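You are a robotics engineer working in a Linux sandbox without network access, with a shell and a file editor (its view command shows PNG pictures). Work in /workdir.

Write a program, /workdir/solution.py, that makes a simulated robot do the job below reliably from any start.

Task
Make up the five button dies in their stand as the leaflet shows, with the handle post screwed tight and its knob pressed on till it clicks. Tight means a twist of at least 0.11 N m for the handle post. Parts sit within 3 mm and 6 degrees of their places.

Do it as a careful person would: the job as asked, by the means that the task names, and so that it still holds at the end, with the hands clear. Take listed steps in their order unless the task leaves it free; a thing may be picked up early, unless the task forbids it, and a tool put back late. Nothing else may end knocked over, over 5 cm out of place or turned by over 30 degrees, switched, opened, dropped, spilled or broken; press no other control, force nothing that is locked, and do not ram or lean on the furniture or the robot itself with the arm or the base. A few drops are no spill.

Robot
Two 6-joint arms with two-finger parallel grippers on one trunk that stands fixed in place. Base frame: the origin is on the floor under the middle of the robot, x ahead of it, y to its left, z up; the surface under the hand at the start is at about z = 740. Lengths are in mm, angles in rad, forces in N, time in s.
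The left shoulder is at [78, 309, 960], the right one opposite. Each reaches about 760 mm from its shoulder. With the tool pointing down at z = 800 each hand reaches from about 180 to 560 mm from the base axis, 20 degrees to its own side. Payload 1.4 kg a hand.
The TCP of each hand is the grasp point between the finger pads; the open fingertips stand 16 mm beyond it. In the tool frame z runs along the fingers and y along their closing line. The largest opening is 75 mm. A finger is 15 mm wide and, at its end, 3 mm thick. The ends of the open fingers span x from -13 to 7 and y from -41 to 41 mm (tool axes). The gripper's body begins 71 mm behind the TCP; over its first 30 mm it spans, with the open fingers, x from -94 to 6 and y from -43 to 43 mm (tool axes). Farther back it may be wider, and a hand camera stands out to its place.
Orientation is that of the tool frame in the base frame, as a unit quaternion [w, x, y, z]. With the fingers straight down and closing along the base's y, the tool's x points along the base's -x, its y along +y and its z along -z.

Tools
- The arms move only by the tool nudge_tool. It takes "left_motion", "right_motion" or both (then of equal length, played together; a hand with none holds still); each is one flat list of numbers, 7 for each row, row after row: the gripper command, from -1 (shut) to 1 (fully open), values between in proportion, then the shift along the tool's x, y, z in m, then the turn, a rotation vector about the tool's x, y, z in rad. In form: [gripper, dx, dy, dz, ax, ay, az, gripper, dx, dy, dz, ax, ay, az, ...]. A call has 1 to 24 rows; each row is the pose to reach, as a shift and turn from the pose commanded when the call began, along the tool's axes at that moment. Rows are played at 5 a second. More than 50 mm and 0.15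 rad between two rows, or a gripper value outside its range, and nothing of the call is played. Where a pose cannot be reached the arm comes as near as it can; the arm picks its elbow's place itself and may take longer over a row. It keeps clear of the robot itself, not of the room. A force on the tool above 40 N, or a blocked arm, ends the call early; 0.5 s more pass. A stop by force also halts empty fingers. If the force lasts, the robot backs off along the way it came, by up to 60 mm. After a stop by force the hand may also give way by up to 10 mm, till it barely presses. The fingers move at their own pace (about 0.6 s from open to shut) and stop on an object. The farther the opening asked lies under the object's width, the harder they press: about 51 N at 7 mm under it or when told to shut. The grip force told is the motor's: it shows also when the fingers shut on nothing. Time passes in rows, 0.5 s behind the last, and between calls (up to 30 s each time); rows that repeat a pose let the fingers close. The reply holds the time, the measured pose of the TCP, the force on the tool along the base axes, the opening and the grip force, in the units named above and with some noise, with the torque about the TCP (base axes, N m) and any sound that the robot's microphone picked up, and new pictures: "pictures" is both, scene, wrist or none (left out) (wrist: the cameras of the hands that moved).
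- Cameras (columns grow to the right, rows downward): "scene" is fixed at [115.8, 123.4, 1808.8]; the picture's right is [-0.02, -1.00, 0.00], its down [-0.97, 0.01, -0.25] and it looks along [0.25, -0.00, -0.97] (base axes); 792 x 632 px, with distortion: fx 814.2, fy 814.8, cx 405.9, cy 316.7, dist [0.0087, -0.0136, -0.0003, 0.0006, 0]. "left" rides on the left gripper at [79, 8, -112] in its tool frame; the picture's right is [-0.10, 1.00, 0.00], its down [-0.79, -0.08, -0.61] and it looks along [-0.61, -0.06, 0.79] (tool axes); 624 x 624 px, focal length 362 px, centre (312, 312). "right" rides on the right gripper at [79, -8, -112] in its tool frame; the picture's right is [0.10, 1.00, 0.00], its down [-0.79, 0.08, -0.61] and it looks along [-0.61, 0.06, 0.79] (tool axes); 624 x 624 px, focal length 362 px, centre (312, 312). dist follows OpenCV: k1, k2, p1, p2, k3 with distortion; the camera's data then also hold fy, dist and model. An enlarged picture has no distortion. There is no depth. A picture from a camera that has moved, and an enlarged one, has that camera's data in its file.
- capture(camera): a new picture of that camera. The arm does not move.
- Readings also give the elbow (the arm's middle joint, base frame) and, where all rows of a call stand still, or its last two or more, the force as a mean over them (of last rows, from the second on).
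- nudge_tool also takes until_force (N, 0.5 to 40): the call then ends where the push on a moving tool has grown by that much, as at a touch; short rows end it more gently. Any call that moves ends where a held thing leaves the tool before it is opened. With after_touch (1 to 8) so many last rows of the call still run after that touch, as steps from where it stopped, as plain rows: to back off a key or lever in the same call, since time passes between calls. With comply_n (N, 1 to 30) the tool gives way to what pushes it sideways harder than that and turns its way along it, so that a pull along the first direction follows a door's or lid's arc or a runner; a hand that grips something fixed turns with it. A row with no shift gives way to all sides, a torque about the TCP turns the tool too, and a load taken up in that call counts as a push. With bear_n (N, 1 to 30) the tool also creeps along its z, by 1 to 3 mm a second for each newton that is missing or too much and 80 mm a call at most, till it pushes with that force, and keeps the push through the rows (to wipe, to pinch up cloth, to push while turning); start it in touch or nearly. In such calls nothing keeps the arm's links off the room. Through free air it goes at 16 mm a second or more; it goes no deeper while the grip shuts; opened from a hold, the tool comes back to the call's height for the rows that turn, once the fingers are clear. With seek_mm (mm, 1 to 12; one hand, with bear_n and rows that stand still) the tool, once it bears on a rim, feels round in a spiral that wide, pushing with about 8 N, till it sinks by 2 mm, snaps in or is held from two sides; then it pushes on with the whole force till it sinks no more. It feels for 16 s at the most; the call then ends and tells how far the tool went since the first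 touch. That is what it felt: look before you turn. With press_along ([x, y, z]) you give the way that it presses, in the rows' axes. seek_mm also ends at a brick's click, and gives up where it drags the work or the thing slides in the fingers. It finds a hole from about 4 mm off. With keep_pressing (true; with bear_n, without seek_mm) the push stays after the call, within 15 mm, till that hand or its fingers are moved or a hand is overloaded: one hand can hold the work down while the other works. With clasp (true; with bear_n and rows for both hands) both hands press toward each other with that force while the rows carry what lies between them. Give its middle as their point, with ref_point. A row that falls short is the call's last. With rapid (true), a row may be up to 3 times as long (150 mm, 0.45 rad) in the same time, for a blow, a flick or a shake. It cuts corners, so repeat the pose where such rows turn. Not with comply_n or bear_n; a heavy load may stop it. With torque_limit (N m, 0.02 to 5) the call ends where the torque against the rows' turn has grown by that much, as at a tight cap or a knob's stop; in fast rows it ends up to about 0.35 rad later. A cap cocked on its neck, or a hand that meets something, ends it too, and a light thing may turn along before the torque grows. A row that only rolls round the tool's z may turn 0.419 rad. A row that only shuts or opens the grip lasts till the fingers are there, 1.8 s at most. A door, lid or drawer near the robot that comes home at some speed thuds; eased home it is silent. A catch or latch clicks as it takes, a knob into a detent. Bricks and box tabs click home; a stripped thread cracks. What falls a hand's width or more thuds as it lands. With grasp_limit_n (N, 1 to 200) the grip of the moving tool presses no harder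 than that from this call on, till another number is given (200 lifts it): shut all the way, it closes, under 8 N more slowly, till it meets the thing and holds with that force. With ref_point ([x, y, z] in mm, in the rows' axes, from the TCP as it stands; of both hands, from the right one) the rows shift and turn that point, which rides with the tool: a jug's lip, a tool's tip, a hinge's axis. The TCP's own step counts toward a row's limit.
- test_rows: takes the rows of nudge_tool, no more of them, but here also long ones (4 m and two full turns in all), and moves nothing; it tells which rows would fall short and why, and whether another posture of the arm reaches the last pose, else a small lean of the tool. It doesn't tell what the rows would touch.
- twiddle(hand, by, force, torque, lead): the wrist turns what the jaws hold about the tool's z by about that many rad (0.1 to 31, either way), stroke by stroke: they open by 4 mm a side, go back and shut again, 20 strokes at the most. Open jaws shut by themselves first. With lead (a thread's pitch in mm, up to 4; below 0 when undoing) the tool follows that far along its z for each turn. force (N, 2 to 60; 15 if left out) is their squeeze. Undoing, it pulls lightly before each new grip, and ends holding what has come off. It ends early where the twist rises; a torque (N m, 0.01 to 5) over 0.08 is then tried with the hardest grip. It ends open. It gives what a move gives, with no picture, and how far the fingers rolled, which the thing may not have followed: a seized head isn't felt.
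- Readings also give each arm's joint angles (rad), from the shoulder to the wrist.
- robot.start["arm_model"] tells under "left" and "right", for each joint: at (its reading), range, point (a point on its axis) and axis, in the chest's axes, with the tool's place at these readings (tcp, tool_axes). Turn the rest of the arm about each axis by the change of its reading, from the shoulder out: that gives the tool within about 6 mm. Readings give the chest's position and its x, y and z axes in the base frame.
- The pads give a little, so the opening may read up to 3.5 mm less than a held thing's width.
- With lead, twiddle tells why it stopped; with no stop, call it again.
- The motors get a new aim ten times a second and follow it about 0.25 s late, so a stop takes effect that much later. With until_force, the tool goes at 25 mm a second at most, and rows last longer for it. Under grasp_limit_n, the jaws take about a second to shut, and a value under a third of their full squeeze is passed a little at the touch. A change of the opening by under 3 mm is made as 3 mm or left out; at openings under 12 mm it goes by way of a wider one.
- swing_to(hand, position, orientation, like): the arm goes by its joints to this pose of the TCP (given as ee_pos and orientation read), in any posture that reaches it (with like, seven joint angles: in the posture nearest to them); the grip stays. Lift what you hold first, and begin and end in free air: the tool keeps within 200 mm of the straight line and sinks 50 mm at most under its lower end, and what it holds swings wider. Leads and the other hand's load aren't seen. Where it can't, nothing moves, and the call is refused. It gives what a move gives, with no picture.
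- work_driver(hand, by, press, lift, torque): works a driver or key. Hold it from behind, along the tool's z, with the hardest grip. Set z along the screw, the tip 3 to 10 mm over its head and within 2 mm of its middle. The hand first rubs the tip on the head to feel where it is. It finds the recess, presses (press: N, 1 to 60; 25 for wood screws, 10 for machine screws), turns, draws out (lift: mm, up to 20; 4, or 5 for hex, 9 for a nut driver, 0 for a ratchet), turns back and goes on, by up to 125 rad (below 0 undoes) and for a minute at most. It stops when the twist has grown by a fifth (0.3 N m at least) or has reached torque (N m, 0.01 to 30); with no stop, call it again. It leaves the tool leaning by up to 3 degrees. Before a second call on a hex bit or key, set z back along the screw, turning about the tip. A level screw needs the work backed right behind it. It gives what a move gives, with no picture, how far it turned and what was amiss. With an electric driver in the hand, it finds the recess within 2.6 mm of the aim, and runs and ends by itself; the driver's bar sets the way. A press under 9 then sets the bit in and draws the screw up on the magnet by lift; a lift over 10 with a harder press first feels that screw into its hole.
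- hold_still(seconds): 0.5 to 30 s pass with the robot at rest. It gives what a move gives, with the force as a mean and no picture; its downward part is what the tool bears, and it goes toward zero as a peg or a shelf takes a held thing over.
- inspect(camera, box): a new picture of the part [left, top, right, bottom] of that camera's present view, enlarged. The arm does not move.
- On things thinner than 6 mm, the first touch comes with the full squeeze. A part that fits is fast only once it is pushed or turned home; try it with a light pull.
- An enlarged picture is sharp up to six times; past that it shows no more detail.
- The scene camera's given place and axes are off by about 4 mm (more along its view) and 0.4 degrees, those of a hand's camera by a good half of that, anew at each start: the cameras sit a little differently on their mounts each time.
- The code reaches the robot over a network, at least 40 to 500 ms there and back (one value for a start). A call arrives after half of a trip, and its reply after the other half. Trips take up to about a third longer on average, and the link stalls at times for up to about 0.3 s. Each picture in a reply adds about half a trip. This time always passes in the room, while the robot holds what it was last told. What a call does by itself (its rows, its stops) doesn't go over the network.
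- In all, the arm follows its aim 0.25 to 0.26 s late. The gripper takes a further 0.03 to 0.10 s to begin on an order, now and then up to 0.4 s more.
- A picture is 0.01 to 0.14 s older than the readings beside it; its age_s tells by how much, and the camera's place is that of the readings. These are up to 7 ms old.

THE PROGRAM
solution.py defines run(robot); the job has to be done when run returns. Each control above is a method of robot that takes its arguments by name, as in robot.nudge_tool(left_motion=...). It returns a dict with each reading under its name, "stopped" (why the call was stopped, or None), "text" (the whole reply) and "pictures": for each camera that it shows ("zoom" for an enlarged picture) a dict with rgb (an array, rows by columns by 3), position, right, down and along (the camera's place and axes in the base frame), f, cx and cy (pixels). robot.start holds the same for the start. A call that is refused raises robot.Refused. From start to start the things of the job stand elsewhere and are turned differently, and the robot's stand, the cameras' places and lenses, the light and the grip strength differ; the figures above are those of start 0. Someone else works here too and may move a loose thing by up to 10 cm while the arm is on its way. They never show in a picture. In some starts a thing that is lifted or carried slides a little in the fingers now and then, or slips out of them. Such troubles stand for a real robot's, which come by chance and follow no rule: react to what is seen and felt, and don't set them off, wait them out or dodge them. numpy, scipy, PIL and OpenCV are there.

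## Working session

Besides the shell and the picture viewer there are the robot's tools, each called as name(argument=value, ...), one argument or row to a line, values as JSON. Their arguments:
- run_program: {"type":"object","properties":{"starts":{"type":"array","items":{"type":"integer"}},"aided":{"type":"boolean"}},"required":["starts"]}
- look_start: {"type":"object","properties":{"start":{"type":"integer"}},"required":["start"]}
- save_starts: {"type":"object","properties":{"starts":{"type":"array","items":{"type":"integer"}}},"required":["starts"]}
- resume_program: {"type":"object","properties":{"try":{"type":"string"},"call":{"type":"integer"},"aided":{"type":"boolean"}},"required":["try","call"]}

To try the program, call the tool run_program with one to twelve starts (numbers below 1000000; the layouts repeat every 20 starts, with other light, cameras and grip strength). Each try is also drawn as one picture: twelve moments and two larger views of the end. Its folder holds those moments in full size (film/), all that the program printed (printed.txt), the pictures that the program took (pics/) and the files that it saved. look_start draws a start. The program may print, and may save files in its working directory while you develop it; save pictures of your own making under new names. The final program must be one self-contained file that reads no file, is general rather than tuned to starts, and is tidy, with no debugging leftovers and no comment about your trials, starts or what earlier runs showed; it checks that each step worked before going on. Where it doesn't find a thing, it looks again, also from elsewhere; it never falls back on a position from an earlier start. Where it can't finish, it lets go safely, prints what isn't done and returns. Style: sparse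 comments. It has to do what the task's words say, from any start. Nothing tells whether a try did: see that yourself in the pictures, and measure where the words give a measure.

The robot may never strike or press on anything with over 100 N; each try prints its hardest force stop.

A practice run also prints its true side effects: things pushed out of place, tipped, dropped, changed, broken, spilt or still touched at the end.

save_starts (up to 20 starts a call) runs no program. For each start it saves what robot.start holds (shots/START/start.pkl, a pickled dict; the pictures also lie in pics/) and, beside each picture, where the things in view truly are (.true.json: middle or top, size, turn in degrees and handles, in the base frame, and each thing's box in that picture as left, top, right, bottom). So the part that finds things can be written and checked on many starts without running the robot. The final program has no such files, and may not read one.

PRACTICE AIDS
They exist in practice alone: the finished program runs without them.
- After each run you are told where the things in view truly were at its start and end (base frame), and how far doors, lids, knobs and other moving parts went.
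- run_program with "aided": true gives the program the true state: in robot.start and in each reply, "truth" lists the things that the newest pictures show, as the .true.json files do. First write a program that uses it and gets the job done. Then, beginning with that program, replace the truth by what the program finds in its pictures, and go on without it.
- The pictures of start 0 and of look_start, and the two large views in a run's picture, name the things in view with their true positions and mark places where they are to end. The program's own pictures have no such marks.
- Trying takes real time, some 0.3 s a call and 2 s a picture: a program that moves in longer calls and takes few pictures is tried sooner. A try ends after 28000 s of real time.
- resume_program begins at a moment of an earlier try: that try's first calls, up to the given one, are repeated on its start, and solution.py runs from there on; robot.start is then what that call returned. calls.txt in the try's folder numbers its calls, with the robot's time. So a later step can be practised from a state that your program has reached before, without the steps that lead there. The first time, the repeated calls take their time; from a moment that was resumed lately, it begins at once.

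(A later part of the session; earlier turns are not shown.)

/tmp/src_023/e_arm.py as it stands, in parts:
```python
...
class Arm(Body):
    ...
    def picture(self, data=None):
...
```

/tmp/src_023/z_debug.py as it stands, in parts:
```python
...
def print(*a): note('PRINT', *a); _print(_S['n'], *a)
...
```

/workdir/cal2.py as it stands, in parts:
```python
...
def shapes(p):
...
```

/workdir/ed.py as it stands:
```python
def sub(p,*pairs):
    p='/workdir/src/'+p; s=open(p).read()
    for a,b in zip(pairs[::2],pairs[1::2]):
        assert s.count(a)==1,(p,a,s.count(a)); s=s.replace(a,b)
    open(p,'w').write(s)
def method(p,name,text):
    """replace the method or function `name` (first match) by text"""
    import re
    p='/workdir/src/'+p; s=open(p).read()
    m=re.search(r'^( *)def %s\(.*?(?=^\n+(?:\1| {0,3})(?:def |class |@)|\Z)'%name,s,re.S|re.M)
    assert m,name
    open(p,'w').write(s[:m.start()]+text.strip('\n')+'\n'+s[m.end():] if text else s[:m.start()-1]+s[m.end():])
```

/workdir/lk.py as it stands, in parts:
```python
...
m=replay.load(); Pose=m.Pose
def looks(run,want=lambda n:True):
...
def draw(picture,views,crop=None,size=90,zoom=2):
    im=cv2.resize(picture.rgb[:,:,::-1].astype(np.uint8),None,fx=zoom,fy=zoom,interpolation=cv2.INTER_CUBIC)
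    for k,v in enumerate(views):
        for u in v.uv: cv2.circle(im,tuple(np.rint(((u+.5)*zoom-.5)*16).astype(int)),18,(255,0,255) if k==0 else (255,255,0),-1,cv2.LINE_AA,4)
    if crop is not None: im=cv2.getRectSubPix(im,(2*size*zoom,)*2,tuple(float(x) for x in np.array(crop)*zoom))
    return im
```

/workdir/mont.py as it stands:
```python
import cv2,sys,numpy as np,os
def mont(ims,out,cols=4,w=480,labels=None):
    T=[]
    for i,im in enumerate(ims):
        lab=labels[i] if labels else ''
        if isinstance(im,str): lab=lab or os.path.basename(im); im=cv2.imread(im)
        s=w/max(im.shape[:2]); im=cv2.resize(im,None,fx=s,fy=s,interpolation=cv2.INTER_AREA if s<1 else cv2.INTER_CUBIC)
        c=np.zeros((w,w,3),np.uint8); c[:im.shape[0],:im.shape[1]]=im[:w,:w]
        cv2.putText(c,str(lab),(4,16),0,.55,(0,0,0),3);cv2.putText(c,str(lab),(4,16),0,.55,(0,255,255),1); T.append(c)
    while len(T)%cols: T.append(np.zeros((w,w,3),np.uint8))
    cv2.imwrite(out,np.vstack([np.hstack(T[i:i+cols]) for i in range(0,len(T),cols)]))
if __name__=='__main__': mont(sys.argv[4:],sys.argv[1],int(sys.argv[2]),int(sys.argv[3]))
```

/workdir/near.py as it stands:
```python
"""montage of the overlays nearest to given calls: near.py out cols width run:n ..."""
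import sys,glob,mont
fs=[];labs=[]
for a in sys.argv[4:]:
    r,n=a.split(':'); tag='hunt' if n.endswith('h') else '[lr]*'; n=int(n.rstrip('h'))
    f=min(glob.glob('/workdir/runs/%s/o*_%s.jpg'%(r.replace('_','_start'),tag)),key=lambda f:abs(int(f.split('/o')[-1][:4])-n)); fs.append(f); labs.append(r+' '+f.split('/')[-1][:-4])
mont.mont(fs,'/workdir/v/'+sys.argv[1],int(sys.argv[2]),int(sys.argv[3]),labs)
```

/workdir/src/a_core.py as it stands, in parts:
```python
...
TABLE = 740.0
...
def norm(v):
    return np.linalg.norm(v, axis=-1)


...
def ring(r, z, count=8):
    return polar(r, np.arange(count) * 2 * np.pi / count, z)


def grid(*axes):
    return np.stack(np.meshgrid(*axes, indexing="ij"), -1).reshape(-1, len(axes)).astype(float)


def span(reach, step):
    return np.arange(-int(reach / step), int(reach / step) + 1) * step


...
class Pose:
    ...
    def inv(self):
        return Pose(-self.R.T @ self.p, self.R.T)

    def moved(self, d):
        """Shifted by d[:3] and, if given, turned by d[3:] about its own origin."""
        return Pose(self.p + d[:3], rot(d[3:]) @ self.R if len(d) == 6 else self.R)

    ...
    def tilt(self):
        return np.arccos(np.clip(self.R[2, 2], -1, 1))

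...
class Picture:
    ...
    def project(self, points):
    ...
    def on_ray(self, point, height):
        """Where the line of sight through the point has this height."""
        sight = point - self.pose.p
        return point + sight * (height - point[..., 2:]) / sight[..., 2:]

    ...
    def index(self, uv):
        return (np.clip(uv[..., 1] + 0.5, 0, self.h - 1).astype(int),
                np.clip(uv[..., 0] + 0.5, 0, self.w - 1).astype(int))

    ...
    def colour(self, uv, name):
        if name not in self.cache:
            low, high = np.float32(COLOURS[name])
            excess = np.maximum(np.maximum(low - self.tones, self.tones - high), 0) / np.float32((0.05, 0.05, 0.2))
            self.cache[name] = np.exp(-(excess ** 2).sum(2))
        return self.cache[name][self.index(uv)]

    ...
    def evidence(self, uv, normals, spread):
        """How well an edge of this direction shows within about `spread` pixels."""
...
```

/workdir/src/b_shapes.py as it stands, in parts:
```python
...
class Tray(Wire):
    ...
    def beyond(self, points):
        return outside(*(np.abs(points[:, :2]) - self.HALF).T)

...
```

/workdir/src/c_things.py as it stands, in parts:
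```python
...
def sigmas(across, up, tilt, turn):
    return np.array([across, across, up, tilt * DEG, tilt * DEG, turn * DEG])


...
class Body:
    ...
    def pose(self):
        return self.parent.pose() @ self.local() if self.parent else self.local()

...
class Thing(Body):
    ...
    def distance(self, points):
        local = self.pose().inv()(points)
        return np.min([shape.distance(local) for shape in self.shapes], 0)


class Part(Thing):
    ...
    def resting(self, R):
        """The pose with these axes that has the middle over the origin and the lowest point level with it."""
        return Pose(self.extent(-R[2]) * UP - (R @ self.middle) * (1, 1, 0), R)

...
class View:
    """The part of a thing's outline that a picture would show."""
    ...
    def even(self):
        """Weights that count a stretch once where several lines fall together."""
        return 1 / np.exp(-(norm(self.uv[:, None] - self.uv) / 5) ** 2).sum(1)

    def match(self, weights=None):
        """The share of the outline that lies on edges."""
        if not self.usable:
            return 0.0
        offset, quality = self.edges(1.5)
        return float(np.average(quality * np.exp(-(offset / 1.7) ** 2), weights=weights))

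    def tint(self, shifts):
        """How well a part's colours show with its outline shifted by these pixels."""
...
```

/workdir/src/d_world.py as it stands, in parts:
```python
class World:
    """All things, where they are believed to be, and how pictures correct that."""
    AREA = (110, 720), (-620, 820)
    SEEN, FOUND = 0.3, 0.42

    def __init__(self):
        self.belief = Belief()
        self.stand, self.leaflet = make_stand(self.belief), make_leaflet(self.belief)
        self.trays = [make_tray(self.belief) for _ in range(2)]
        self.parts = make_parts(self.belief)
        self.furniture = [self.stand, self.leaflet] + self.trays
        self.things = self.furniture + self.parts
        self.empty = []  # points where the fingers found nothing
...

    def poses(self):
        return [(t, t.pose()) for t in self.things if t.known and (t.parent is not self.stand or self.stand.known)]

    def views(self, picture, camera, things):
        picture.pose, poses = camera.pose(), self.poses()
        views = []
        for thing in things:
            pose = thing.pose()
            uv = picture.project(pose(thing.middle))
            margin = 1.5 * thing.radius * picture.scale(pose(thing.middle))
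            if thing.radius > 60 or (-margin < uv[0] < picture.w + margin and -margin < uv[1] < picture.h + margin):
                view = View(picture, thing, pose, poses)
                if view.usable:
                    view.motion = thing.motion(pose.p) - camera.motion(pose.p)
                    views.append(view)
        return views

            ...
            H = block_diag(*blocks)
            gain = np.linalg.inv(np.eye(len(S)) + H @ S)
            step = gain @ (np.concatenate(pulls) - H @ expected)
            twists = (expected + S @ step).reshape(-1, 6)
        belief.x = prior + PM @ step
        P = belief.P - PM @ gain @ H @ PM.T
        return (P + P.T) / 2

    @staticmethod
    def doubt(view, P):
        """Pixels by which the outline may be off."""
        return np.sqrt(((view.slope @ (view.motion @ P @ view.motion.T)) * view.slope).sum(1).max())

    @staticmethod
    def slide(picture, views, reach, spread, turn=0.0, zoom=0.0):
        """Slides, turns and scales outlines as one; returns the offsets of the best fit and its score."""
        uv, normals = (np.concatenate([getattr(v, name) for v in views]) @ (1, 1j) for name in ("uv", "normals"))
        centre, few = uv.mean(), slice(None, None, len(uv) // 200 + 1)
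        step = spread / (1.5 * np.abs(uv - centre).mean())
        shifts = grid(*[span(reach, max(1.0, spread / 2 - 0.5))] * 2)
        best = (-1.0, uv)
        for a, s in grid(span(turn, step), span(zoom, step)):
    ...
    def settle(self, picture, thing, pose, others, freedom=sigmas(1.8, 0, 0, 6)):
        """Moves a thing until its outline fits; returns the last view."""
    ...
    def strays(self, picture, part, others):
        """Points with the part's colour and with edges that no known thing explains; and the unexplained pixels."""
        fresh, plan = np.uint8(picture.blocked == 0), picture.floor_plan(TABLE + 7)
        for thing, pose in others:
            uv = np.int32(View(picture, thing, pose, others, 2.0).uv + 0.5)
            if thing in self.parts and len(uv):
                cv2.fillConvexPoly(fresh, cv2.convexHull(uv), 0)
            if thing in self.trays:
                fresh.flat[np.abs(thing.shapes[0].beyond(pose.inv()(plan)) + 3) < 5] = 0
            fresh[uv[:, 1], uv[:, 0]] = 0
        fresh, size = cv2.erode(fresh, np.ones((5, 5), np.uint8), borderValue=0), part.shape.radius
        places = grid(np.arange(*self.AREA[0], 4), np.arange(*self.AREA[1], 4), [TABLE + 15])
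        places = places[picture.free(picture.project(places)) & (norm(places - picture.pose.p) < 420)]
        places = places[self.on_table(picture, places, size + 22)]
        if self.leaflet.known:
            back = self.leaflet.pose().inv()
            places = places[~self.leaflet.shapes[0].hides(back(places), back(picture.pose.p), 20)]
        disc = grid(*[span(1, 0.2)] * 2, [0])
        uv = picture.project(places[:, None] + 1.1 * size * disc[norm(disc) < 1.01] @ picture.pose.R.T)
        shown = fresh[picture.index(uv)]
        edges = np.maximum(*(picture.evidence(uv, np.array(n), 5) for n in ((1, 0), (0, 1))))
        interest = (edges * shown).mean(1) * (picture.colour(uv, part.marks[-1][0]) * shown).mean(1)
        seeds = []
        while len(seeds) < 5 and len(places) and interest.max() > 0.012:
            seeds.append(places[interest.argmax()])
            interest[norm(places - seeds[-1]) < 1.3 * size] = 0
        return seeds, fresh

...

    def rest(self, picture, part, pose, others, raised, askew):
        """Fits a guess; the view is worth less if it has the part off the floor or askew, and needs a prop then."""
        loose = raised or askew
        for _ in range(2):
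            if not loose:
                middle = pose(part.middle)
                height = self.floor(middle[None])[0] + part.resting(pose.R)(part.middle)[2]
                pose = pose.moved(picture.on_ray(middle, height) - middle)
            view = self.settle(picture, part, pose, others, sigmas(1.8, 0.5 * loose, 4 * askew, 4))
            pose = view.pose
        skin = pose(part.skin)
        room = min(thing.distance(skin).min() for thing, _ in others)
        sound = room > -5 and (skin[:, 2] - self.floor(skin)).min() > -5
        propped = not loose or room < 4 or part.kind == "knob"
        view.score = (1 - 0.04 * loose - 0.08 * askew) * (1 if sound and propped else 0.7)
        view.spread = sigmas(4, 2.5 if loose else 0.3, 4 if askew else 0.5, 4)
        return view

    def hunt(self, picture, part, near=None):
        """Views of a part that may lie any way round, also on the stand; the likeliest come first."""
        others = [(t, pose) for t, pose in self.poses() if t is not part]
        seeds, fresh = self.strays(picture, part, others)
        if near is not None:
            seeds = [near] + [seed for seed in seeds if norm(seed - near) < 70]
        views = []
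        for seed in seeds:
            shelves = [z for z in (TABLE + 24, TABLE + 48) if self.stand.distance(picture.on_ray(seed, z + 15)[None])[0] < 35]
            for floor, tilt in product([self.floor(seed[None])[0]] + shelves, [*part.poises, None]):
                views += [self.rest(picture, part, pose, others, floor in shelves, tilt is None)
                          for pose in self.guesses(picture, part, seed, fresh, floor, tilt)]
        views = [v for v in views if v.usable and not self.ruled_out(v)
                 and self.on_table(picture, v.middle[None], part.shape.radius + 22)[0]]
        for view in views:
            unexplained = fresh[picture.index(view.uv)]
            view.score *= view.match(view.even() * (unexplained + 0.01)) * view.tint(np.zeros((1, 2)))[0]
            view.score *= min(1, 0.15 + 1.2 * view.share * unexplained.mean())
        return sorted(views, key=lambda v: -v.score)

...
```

View /workdir/v/c.jpg

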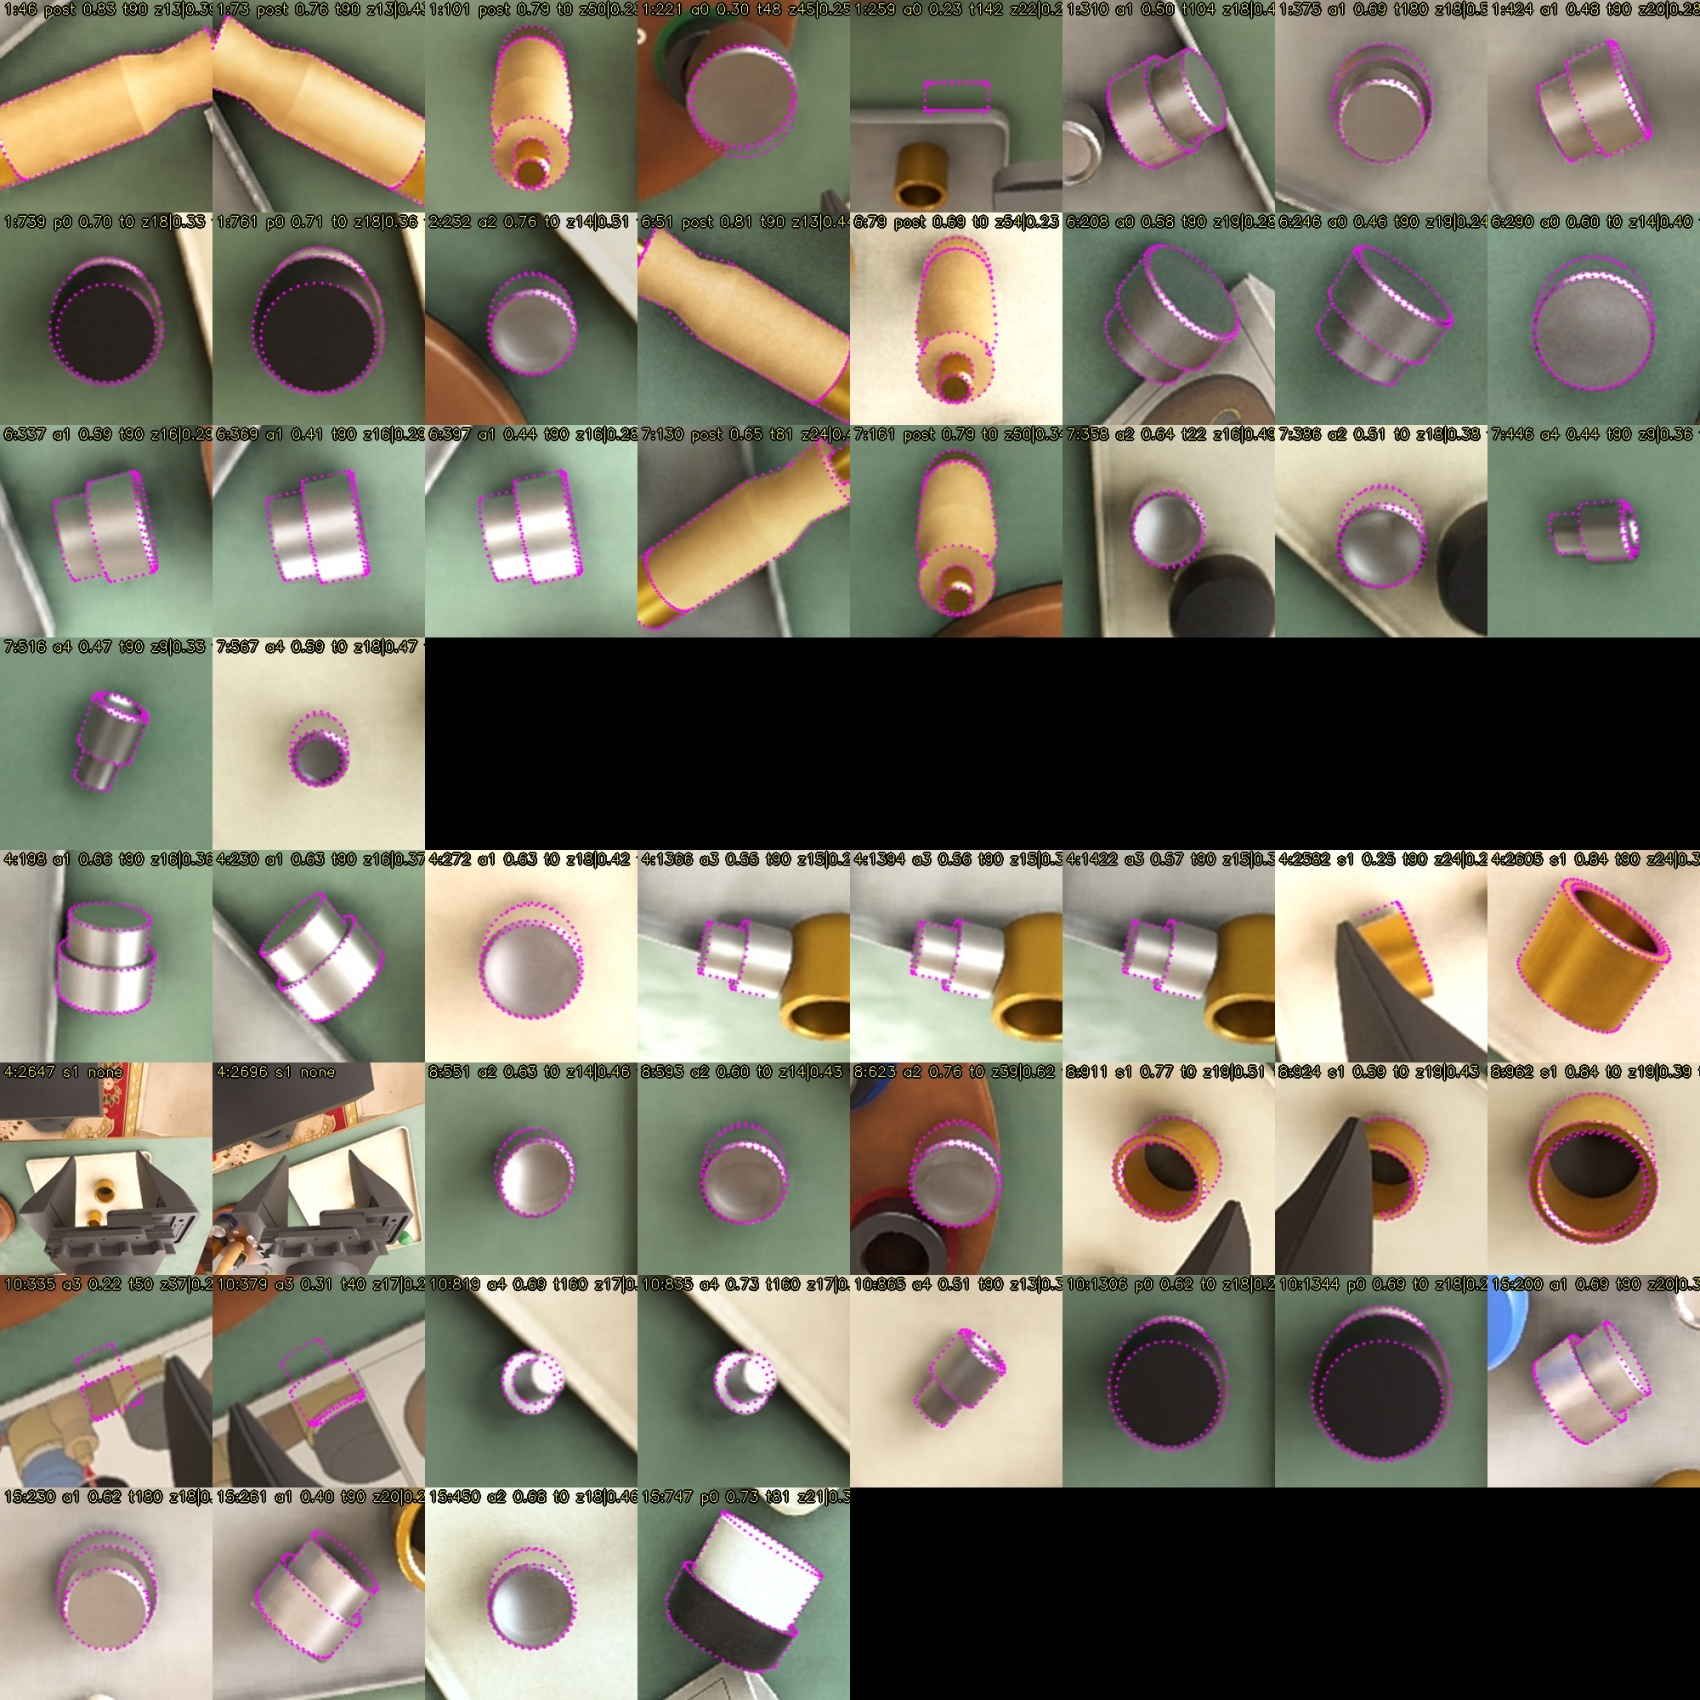

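```bash
cd /workdir && cat > /tmp/d1.py <<'EOF'
from lk import *
import mont
np.set_printoptions(suppress=True,precision=2,linewidth=200)
ims=[];labs=[]
for run,ns,name,near in (('023_start1',(221,253,256,259),'black anvil',(424,81,790)),('023_start10',(335,373,376,379),'green anvil',(465,70,792))):
  for n,job,arm,pic in looks(run,lambda n:n in ns):
    w=job.world; part=[p for p in w.parts if p.name==name][0]; near=np.array(near,float)
    others=[(t,p) for t,p in w.poses() if t is not part]; seeds,fresh=w.strays(pic,part,others)
    V=[v for v in w.hunt(pic,part,near) if m.norm(v.middle-near)<35]
    print(n,'seeds',[int(m.norm(pic.project(s)-pic.project(near))) for s in seeds],' | '.join('%.2f m%.2f f%.2f c%.2f %s t%d'%(v.score,v.match(v.even()),fresh[pic.index(v.uv)].mean(),v.tint(np.zeros((1,2)))[0],v.middle.round(),v.pose.tilt()/m.DEG) for v in V[:3]))
    ims.append(draw(pic,V[:1],pic.project(near),70)); labs.append(str(n))
mont.mont(ims,'/workdir/v/a.jpg',4,330,labs)
EOF
PYTHONPATH=/workdir python3 /tmp/d1.py
```

```text
Traceback (most recent call last):
  File "/tmp/d1.py", line 1, in <module>
    from lk import *
  File "/workdir/lk.py", line 2, in <module>
    import replay,pickle,numpy as np,cv2
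ModuleNotFoundError: No module named 'cv2'
```

View /workdir/v/a.jpg

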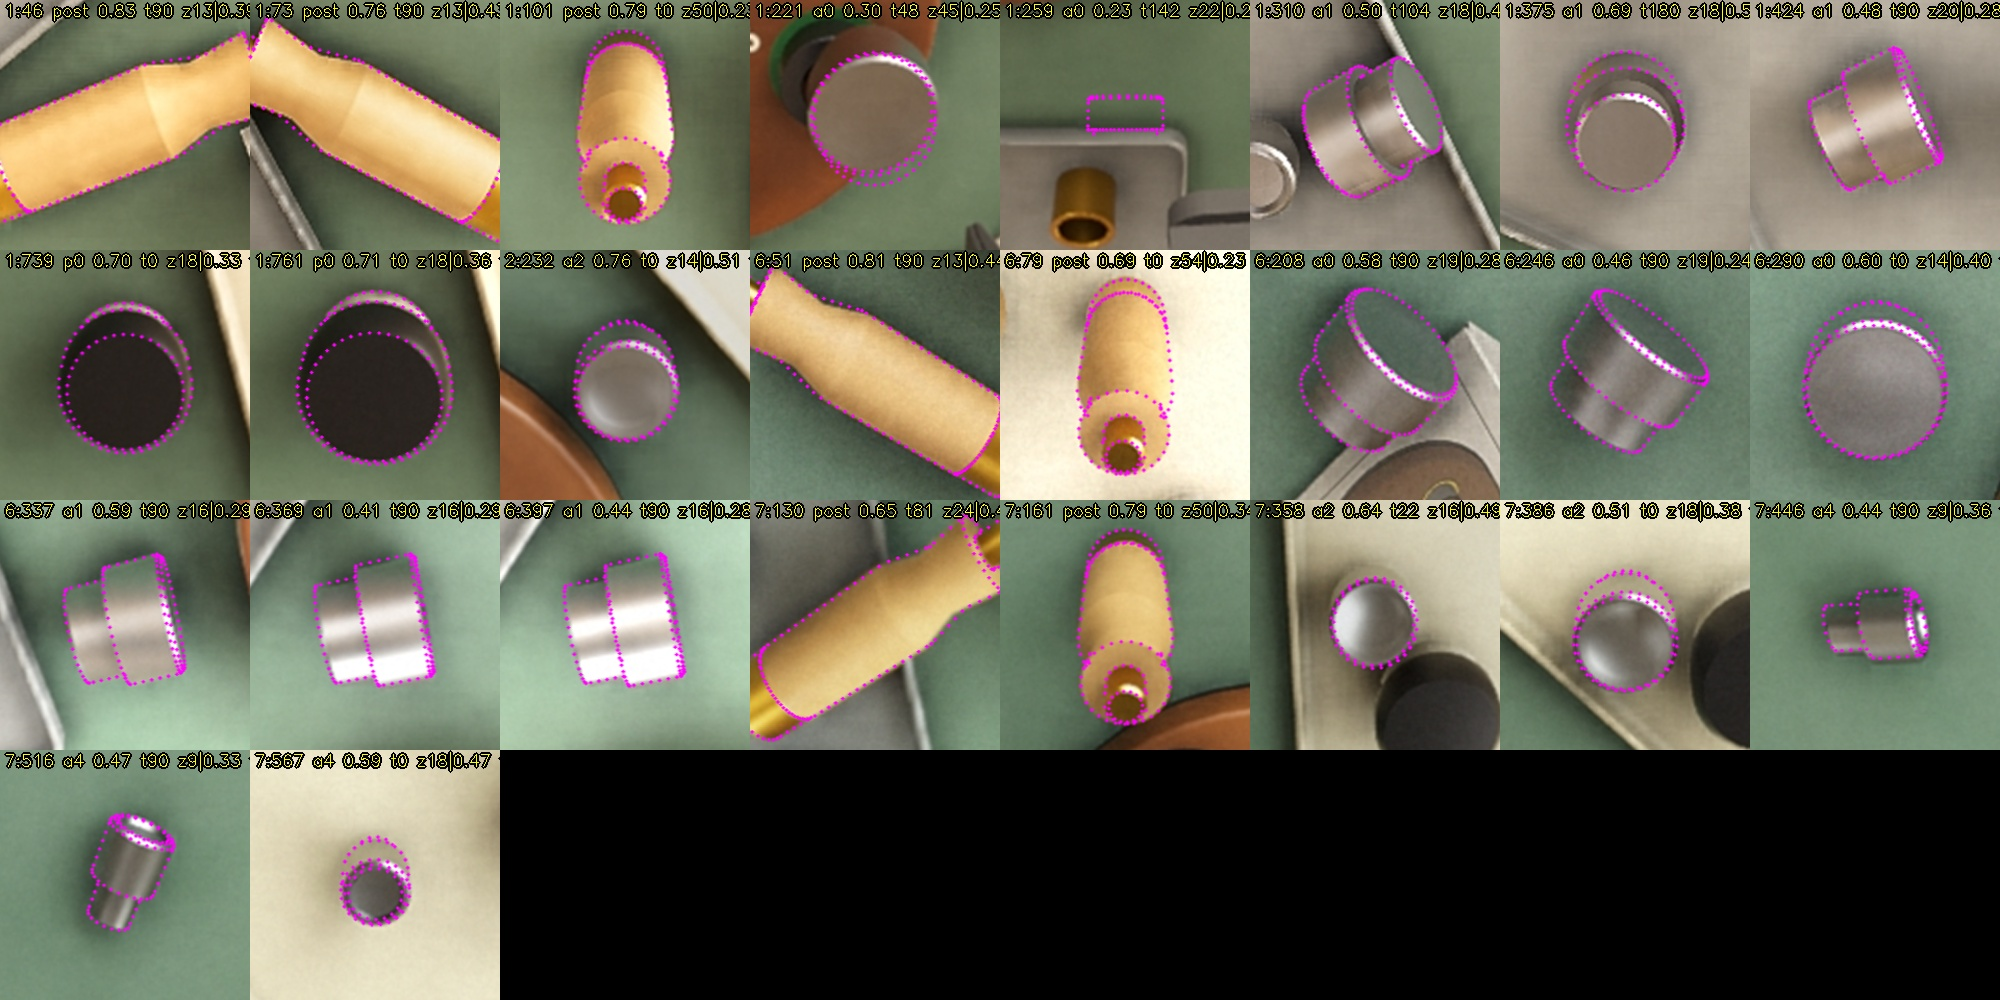

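```bash
cd /workdir && cp /tmp/d1.py d1.py && python3 d1.py
```

```text
221 seeds [233, 31, 300, 136, 68] 0.67 m0.65 f0.66 c1.00 [421.  79. 796.] t0 | 0.66 m0.69 f0.67 c1.00 [423.  78. 790.] t0 | 0.61 m0.67 f0.67 c1.00 [421.  79. 795.] t3
259 seeds [184, 180, 192, 258, 50] 0.60 m0.67 f0.57 c1.00 [424.  76. 788.] t0 | 0.43 m0.66 f0.63 c1.00 [423.  81. 798.] t0 | 0.42 m0.52 f0.55 c1.00 [424.  76. 795.] t42
335 seeds [276, 56, 124, 147, 112] 0.28 m0.58 f0.43 c1.00 [466.  74. 800.] t0 | 0.27 m0.59 f0.48 c1.00 [474.  65. 783.] t0 | 0.26 m0.53 f0.48 c1.00 [466.  74. 801.] t5
373 seeds [92, 182, 91, 96, 89] 0.40 m0.63 f0.68 c1.00 [483.  73. 781.] t29 | 0.39 m0.62 f0.72 c1.00 [482.  73. 784.] t156 | 0.37 m0.58 f0.72 c1.00 [483.  74. 781.] t147
376 seeds [42, 51, 64, 179, 101] 0.34 m0.57 f0.60 c1.00 [468.  73. 798.] t0 | 0.33 m0.61 f0.64 c1.00 [477.  57. 780.] t27 | 0.32 m0.59 f0.63 c1.00 [468.  75. 800.] t6
379 seeds [120, 50, 67, 310, 186] 0.30 m0.60 f0.51 c1.00 [466.  73. 801.] t0 | 0.28 m0.56 f0.47 c1.00 [465.  72. 808.] t160 | 0.28 m0.61 f0.53 c1.00 [478.  64. 782.] t19
```

View /workdir/v/a.jpg

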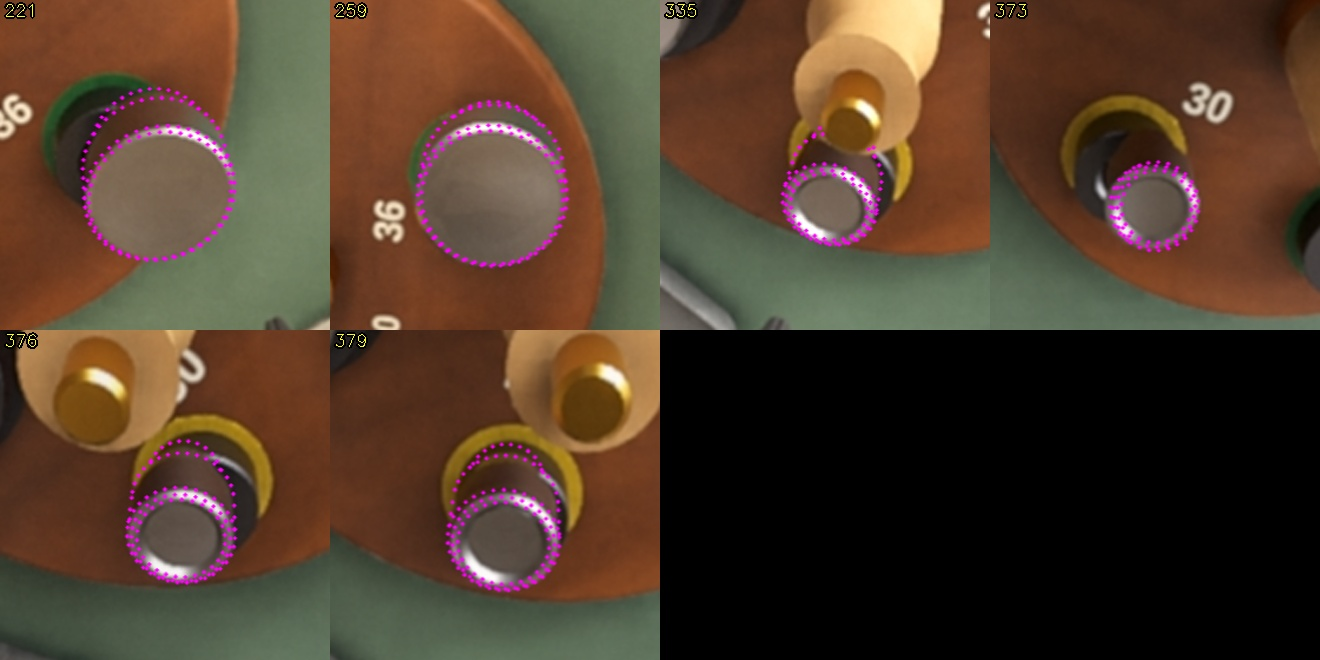

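```bash
cd /workdir && cat > p3.py <<'EOF'
from ed import *
sub('d_world.py','''            uv = np.int32(View(picture, thing, pose, others, 2.0).uv + 0.5)
            if thing in self.parts and len(uv):
                cv2.fillConvexPoly(fresh, cv2.convexHull(uv), 0)
            if thing in self.trays:
                fresh.flat[np.abs(thing.shapes[0].beyond(pose.inv()(plan)) + 3) < 5] = 0
            fresh[uv[:, 1], uv[:, 0]] = 0
''','''            view = View(picture, thing, pose, others, 2.0)
            if thing in self.trays:
                fresh.flat[np.abs(thing.shapes[0].beyond(pose.inv()(plan)) + 3) < 5] = 0
            elif view.usable:
                fresh[picture.index(view.uv[view.edges(1.5)[1] > 0.3])] = 0
                if thing in self.parts:
                    cv2.fillConvexPoly(fresh, cv2.convexHull(np.int32(view.uv + 0.5)), 0)
''','''        disc = grid(*[span(1, 0.2)] * 2, [0])
        uv = picture.project(places[:, None] + 1.1 * size * disc[norm(disc) < 1.01] @ picture.pose.R.T)
        shown = fresh[picture.index(uv)]
        edges = np.maximum(*(picture.evidence(uv, np.array(n), 5) for n in ((1, 0), (0, 1))))
        interest = (edges * shown).mean(1) * (picture.colour(uv, part.marks[-1][0]) * shown).mean(1)
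        seeds = []
        while len(seeds) < 5 and len(places) and interest.max() > 0.012:
''','''        spokes = ring(1, 0, 16)
        wheel = np.arange(0.25, 1.5, 0.13)[:, None, None] * size * spokes @ picture.pose.R.T
        uv = picture.project(places[:, None, None] + wheel)
        shown = fresh[picture.index(uv)]
        edges = (picture.evidence(uv, spokes, 5) * shown)[:, 4:].max(1).mean(1)
        interest = edges * (picture.colour(uv, part.marks[-1][0]) * shown)[:, :5].mean((1, 2))
        seeds = []
        while len(seeds) < 5 and len(places) and interest.max() > 0.04:
''','''            shelves = [z for z in (TABLE + 24, TABLE + 48) if self.stand.distance(picture.on_ray(seed, z + 15)[None])[0] < 35]
            for floor, tilt in product([self.floor(seed[None])[0]] + shelves, [*part.poises, None]):
                views += [self.rest(picture, part, pose, others, floor in shelves, tilt is None)
''','''            shelves = [z for z in self.SHELVES if self.room(picture.on_ray(seed, z + 10)[None], on_stand) < part.radius + 10]
            for floor, tilt in product([self.floor(seed[None])[0]] + shelves, [*part.poises, None]):
                views += [self.rest(picture, part, pose, others, floor in shelves, tilt is None)
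''','''        views = []
        for seed in seeds:
''','''        views, on_stand = [], [(t, pose) for t, pose in others if self.stand in (t, t.parent) and t.name != "post"]
        for seed in seeds:
''','''    SEEN, FOUND = 0.3, 0.42
''','''    SHELVES = TABLE + np.array([24, 38, 54, 68])  # tops of the stand, its sockets, anvils and sleeves
    SEEN, FOUND = 0.3, 0.42
''','''    def poses(self):
''','''    @staticmethod
    def room(points, others):
        return min((thing.distance(points).min() for thing, _ in others), default=np.inf)

    def poses(self):
''')
method('d_world.py','rest','''
    def rest(self, picture, part, pose, others, raised, askew):
        """Fits a guess; the view is worth less if it has the part raised or askew, and needs a prop then."""
        for _ in range(2):
            if not (raised or askew):
                middle = pose(part.middle)
                height = self.floor(middle[None])[0] + part.resting(pose.R)(part.middle)[2]
                pose = pose.moved(picture.on_ray(middle, height) - middle)
            view = self.settle(picture, part, pose, others, sigmas(1.8, 0.5 * askew, 4 * askew, 4))
            pose = view.pose
        skin = pose(part.skin)
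        room = self.room(skin, others)
        sound = room > -5 and (skin[:, 2] - self.floor(skin)).min() > -5
        propped = not (raised or askew) or room < 4 or (part.kind == "knob" and not raised)
        view.score = (1 - 0.04 * raised - 0.15 * askew) * (1 if sound and propped else 0.7)
        view.askew = askew
        return view
''')
EOF
python3 p3.py && sed -i "s/'seeds',\[/'%.0fs'%(time.time()-t0),'seeds',[/; s/^import mont/import mont,time/; s/    w=job.world;/    t0=time.time(); w=job.world;/; s/w.hunt(pic,part,near)/w.hunt(pic,part)/" d1.py && python3 d1.py
```

```text
221 9s seeds [12, 107, 64, 85, 286] 0.71 m0.71 f0.88 c1.00 [423.  78. 792.] t0 | 0.59 m0.71 f0.88 c1.00 [422.  79. 793.] t2 | 0.55 m0.66 f0.88 c1.00 [421.  79. 796.] t3
259 12s seeds [10, 174, 301, 165, 160] 0.72 m0.77 f0.64 c1.00 [423.  78. 792.] t0 | 0.61 m0.78 f0.63 c1.00 [423.  79. 794.] t0 | 0.60 m0.76 f0.64 c1.00 [423.  77. 791.] t0
335 8s seeds [14, 299, 99, 98, 95] 0.64 m0.65 f0.71 c1.00 [470.  70. 792.] t0 | 0.45 m0.57 f0.69 c1.00 [476.  63. 791.] t35 | 0.42 m0.55 f0.77 c1.00 [475.  65. 793.] t144
373 8s seeds [17, 36, 149, 99, 177] 0.59 m0.62 f0.83 c1.00 [470.  69. 792.] t0 | 0.50 m0.61 f0.93 c1.00 [476.  71. 795.] t152 | 0.49 m0.60 f0.94 c1.00 [477.  72. 792.] t31
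376 11s seeds [19, 116, 126, 55, 150] 0.66 m0.69 f0.85 c1.00 [470.  70. 792.] t0 | 0.47 m0.59 f0.87 c1.00 [473.  62. 792.] t33 | 0.47 m0.59 f0.89 c1.00 [473.  64. 794.] t151
379 11s seeds [16, 121, 116, 100, 168] 0.60 m0.66 f0.64 c1.00 [470.  69. 792.] t0 | 0.51 m0.70 f0.60 c1.00 [469.  70. 794.] t1 | 0.42 m0.60 f0.61 c1.00 [476.  64. 793.] t36
```

```bash
cd /workdir && (python3 x3.py a.jpg 023_1 023_2 023_6 023_7 > v/x3a.txt 2>&1 & python3 x3.py b.jpg 023_4 023_8 023_10 023_15 > v/x3b.txt 2>&1 &) ; sleep 2; awk '$1>=330' runs/023_start4/notes.txt | grep -vE "went|in hand|text|pushed|hunt" | cut -c1-210 | sed -n '1,400p' | grep -nE "PRINT|lost|rename|=====|route green" | head -24
```

```text
1: 331 lost black sleeve
6: 347 lost yellow sleeve
8: 354 lost yellow sleeve
10: 354 route green anvil left 2.90 10.00 None [2.91  inf]
11: 361 lost green anvil
12: 361 lost knob
14: 361 PRINT the green anvil is not where it was
18: 381 lost yellow sleeve
21: 391 lost yellow sleeve
23: 394 lost tray
27: 404 lost yellow sleeve
37: 443 route green anvil right 4.20 10.00 [275.  -5. 740.] [ inf  inf 4.24 4.32 4.35 4.63 5.99]
38: 446 lost green anvil
40: 446 PRINT the green anvil is not where it was
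43: 452 route green anvil right 4.30 10.00 [275.  -5. 740.] [ inf  inf 4.28 4.36 4.4  4.67 6.03]
44: 455 lost green anvil
46: 455 PRINT the green anvil is not where it was
54: 479 lost yellow sleeve
58: 492 lost yellow sleeve
80: 557 lost yellow sleeve
82: 560 lost stand
84: 560 route green anvil right 6.00 30.00 [320. -20. 740.] [ inf  inf 6.   6.58 8.14 7.55 8.34]
88: 567 PRINT the fingers missed the green anvil
94: 593 lost stand
```

```bash
cd /workdir && grep -vE "went|in hand|text|pushed|hunt|stroke|twist|gap|at grasp|lower" runs/023_start4/notes.txt | awk '$1<=25 || ($1>=280 && $1<=365)' | cut -c1-230
```

```text
   0 DROPS [np.int64(2), np.int64(4), np.int64(7), np.int64(14), np.int64(15)] {np.int64(2), np.int64(4)}
   0 look scene stand:82 leaflet:56 tray:92 tray:87/0.6
   0 look fingers fingers:94 [-0.8 -1.   1.6] [-0.   0.1 -0. ]
   0 look fingers fingers:93 [-4.7 -0.9  2.8] [ 0.1  0.  -0. ]
   5 look right tray:84/0.5 +s2:76 +post:77 +p4:70 +p1:64 +a3:37 +a1:44 [-4.8  2.9  5.3] [ 1.8  0.3 -2.2]
   8 look right stand:74/0.5 tray:83 post:74 a1:48 a3:48 s2:74 p1:76 p4:72 +knob:88 +s4:77 +s0:75 [-0.9 -0.7  1.8] [ 0.1  0.1 -0.3]
  14 look left stand:80 a1:62/0.5 s0:79/0.4 s4:75 p1:81/0.5 [0.1 7.1 2. ] [ 0.4  0.2 -2. ]
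  17 look left stand:98/0.0 tray:90 +s1:76 +p3:70 +p2:72 +a0:64 +a2:62 +s3:62 +a4:36 [-1.   0.8  4.8] [-0.3 -0.2 -0.5]
  20 look left tray:92/0.5 a0:64 a2:47 s3:75 p2:61 p3:73 +p0:66 [-0.5  0.6  1.6] [-0.1 -0.1  0. ]
  20 ===== post sim 64 real 61 cpu 12
  20 route post right 4.20 10.00 [275.  -5. 740.] [ inf 6.7  4.16 4.39 4.55 5.12 6.3 ]
 283 lost green anvil
 283 lost yellow sleeve
 283 look left stand:80/0.5 post:63/0.3 a0:67/0.5 a1:72 p0:65/0.2 [ 0.7  2.6 -0.1] [ 0.2 -0.2  0.2]
 285 look left stand:79/0.5 post:68/0.4 a0:66/0.4 a1:71 [0.1 0.1 0.2] [-0. -0. -0.]
 285 above seen [-0.39  0.92  1.32] 0.51
 287 home [ 0.79 -0.61 -0.95] [-0.6  0.1  1.3]
 290 look left stand:78/0.5 post:75/0.5 a0:68/0.3 a1:84 p0:73/0.2 [-0.7  0.  -0.4] [ 0.1 -0.1 -0. ]
 290 seated? blue anvil [ 0.27 -0.28 -0.24] 0.11 0.84
 290 ===== red anvil sim 740 real 832 cpu 88
 290 route red anvil left 2.20 0.00 None [2.15  inf]
 293 look left stand:91/0.1 tray:60/0.1 a2:72 a4:56/0.4 s1:80/0.2 s3:77 p0:77/0.2 p2:50/0.3 p3:68 [-0.3  1.   1.2] [-0.1 -0.1 -0.1]
 296 look left stand:95/0.0 tray:32/0.1 a2:71 a4:51/0.3 s1:84/0.2 s3:76 p3:59/0.3 [0.2 0.2 0.3] [-0.1 -0.2  0. ]
 300 look left stand:80/0.6 tray:66/0.1 post:77 a0:60/0.3 a1:72 a2:71 a4:56 s1:92/0.1 [0.8 0.2 0.2] [0.2 0.1 0.2]
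 302 look left stand:79/0.5 post:74 a0:56/0.2 a1:75 a2:70 a4:60 [-0.   0.3  0.1] [0.  0.  0.1]
 302 above seen [-0.13  0.    0.54] 0.31
 304 home [ 0.22  0.09 -1.77] [-0.9  0.4  4. ]
 307 look left stand:79/0.5 post:75 a0:62/0.3 a1:72 a2:77 a4:58 [ 0.1 -0.6 -0.1] [-0.1 -0.1  0. ]
 307 seated? red anvil [ 0.19  0.24 -2.09] 1.05 0.77
 307 ===== green anvil sim 779 real 874 cpu 92
 314 look right stand:76 tray:5/0.2 post:68 a0:64 a1:64/0.4 a2:59 p0:71/0.3 p3:73/0.3 +knob:92/0.5 +p1:54 [-1.  -0.4 -1.5] [ 0.1  0.  -0.1]
 317 look right stand:77/0.5 tray:2/0.3 post:78/0.5 a0:67 a1:65 a2:67 s3:67/0.2 p1:58 knob:88 +s0:48 +s4:50 +a3:46 [ 0.1  0.8 -0.4] [-0.1 -0.2  0.1]
 317 route green anvil left 3.10 20.00 None [3.09  inf]
 324 lost green anvil
 324 lost yellow sleeve
 324 lost yellow plunger
 324 look left stand:74/0.1 tray:0/0.2 s0:37 p1:62/0.3 knob:45 [ 0.2  1.7 -3.1] [0.8 0.2 0.5]
 324 PRINT the green anvil is not where it was
 331 lost black sleeve
 331 look right stand:77 tray:0/0.2 post:71 a0:64 a1:65/0.4 a2:62 p0:78/0.2 p1:53 p3:72/0.3 knob:89/0.3 [-0.9  0.1 -1.4] [-0.   0.   0.2]
 334 look right stand:70/0.3 tray:68/0.1 tray:0/0.2 p0:73/0.4 p1:54 knob:80/0.4 [-0.9 -0.5 -0.1] [ 0.2  0.  -0.1]
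 337 look right stand:77/0.5 tray:2/0.3 post:75/0.5 a0:66 a1:67 a2:64 s3:61/0.3 p1:59 knob:88 +s0:47 +s4:43 [ 0.2  0.8 -0.6] [-0.  -0.1  0. ]
 344 look left stand:70/0.3 tray:0/0.2 post:56/0.3 a0:40/0.2 s0:34/0.1 p1:54 knob:75/0.4 [-0.5  0.1 -0.6] [0.2 0.2 0.4]
 347 lost yellow sleeve
 347 look left stand:81 post:78 a0:74 a1:64 a2:67 +s4:58 [ 1.  -0.9 -0.8] [-0.  -0.1 -0.1]
 354 lost yellow sleeve
 354 look right stand:15/0.0 tray:0/0.5 s0:50 p1:75 knob:89 +a3:42 [-2.   0.9 -2.6] [-1.3 -0.9  0.2]
 354 route green anvil left 2.90 10.00 None [2.91  inf]
 361 lost green anvil
 361 lost knob
 361 look left stand:66/0.2 a0:91/0.1 s0:40 [ 0.   1.  -2.6] [ 1.5 -0.4  0.2]
 361 PRINT the green anvil is not where it was
```

```bash
cd /workdir && grep -vE "went|in hand|pushed|hunt|stroke|twist|gap|at grasp|lower" runs/023_start4/notes.txt | awk '($1>=195 && $1<=283)' | grep -E "look|text|lost" | cut -c1-200; python3 near.py c.jpg 3 600 023_4:8 023_4:230 023_4:283 023_4:314 023_4:317 023_4:354
```

```text
 198 look right stand:76/0.5 tray:79/0.3 post:85/0.4 a0:63 s0:77 s2:87/0.1 s4:77 p1:79 p4:72/0.5 [ 1.1  3.1 -0.2] [0. 0. 0.]
 199 look right stand:76/0.5 tray:89/0.2 post:83/0.4 a0:63 a1:54 s0:78 s2:88/0.1 s4:77 p1:79 p4:69/0.5 [-0.1 -0.2  0.1] [-0.  0. -0.]
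 202 look right stand:77/0.3 a0:68 a1:61 s0:86/0.3 s4:79 p1:76 [ 0.5  0.2 -0.5] [ 0.2 -0.  -0.1]
 205 look right stand:69/0.1 a0:79/0.3 a1:67 s0:94/0.1 s4:89 p1:60/0.4 [ 0.1 -0.2 -0. ] [-0.   0.2  0.1]
 208 lost yellow sleeve
 208 look right stand:84/0.0 tray:0/0.2 a1:61 a3:0/0.2 +s4:54 [ 0.6 -2.7 -1.1] [ 0.6  0.9 -0.5]
 211 lost yellow sleeve
 211 look right stand:76/0.1 tray:0/0.2 a1:69 a3:12/0.2 [-2.1  0.3 -1. ] [-0.4 -0.2 -0.5]
 214 look right stand:67/0.2 tray:2/0.2 a1:65 [-0.7 -0.8  0.7] [-0.3 -0.3 -0.4]
 223 lost green anvil
 223 lost red sleeve
 223 look right stand:80 tray:42/0.4 tray:1/0.3 post:73 a0:66 a4:50 s1:69/0.6 +s4:76 +a3:47 [-0.7  0.9 -1.5] [ 0.3 -0.1  0.3]
 226 look right stand:80/0.4 tray:0/0.2 post:79/0.3 a0:75 a3:52 s4:69 [ 1.5  0.8 -0.1] [-0.2 -0.2 -0. ]
 230 lost blue plunger
 230 look right stand:76/0.5 post:73 a0:70 a3:53 s0:0/0.1 s4:85/0.5 [ 0.9  1.3 -1.3] [ 0.1 -0.  -0.1]
 231 look right stand:77/0.5 post:73 a0:71 a1:54 a3:52 s0:0/0.1 s4:86/0.5 [-0.2  0.1  0. ] [0.1 0.  0. ]
 238 lost knob
 238 look left stand:61/0.1 tray:1/0.3 a0:67/0.6 a1:35 a3:38/0.5 s0:2/0.5 s4:49 [ 3.4  0.2 -3.1] [ 1.3 -0.1  1.1]
 241 lost black sleeve
 241 look left stand:34/0.1 tray:13/0.2 a0:57/0.5 a1:58 a3:34/0.3 s4:51 [ 1.7  0.6 -0. ] [-0.1 -0.4 -0. ]
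 246 look left tray:78/0.3 a1:39 s1:80 s3:79 p2:71 [ 0.4  2.2 -4. ] [ 0.  -0.3  0.1]
 256 look left tray:74 a2:63 a4:56 s1:73 s3:67 p2:73 p3:68 +p0:67 [0.1 1.1 1.4] [-0.2 -0.2  0.3]
 259 look left tray:81 a2:63 a4:58 s1:73 s3:66 p0:66 p2:75 p3:70 [-0.2  0.2 -0.1] [ 0.1 -0.1  0. ]
 262 look left tray:89/0.5 a2:60 s1:70/0.5 s3:72 p0:62/0.5 p2:70 p3:75 [ 0.2 -0.1  0.8] [-0.1 -0.  -0. ]
 265 look left tray:89 a2:68 a4:59 s1:70 p2:72 p3:65/0.5 [-0.5  1.  -0.3] [-0.  -0.4  0.2]
 268 look left tray:88/0.4 s1:80 s3:72 p2:72 p3:71 [ 1.  -1.  -1.3] [-0.3 -0.2  0.1]
 272 look left stand:88/0.1 tray:70/0.4 a4:62 s1:78 s3:77 p0:43/0.2 p2:71 p3:64 [-0.   2.4 -0. ] [-0.2 -0.3 -0.2]
 273 look left stand:89/0.1 tray:80/0.4 a1:61 a4:63 s1:77 s3:76 p0:39/0.2 p2:71 p3:66 [-0.   0.3 -0.1] [-0. -0. -0.]
 276 look left tray:92/0.3 a1:53 s1:71 s3:79 p2:55/0.4 [ 0.4 -1.7 -0.9] [ 0.1 -0.4  0. ]
 279 look left tray:86/0.3 a1:62 s1:72 s3:81 [ 0.7 -1.2 -0.5] [-0.1 -0.1 -0.2]
 283 lost green anvil
 283 lost yellow sleeve
 283 look left stand:80/0.5 post:63/0.3 a0:67/0.5 a1:72 p0:65/0.2 [ 0.7  2.6 -0.1] [ 0.2 -0.2  0.2]
```

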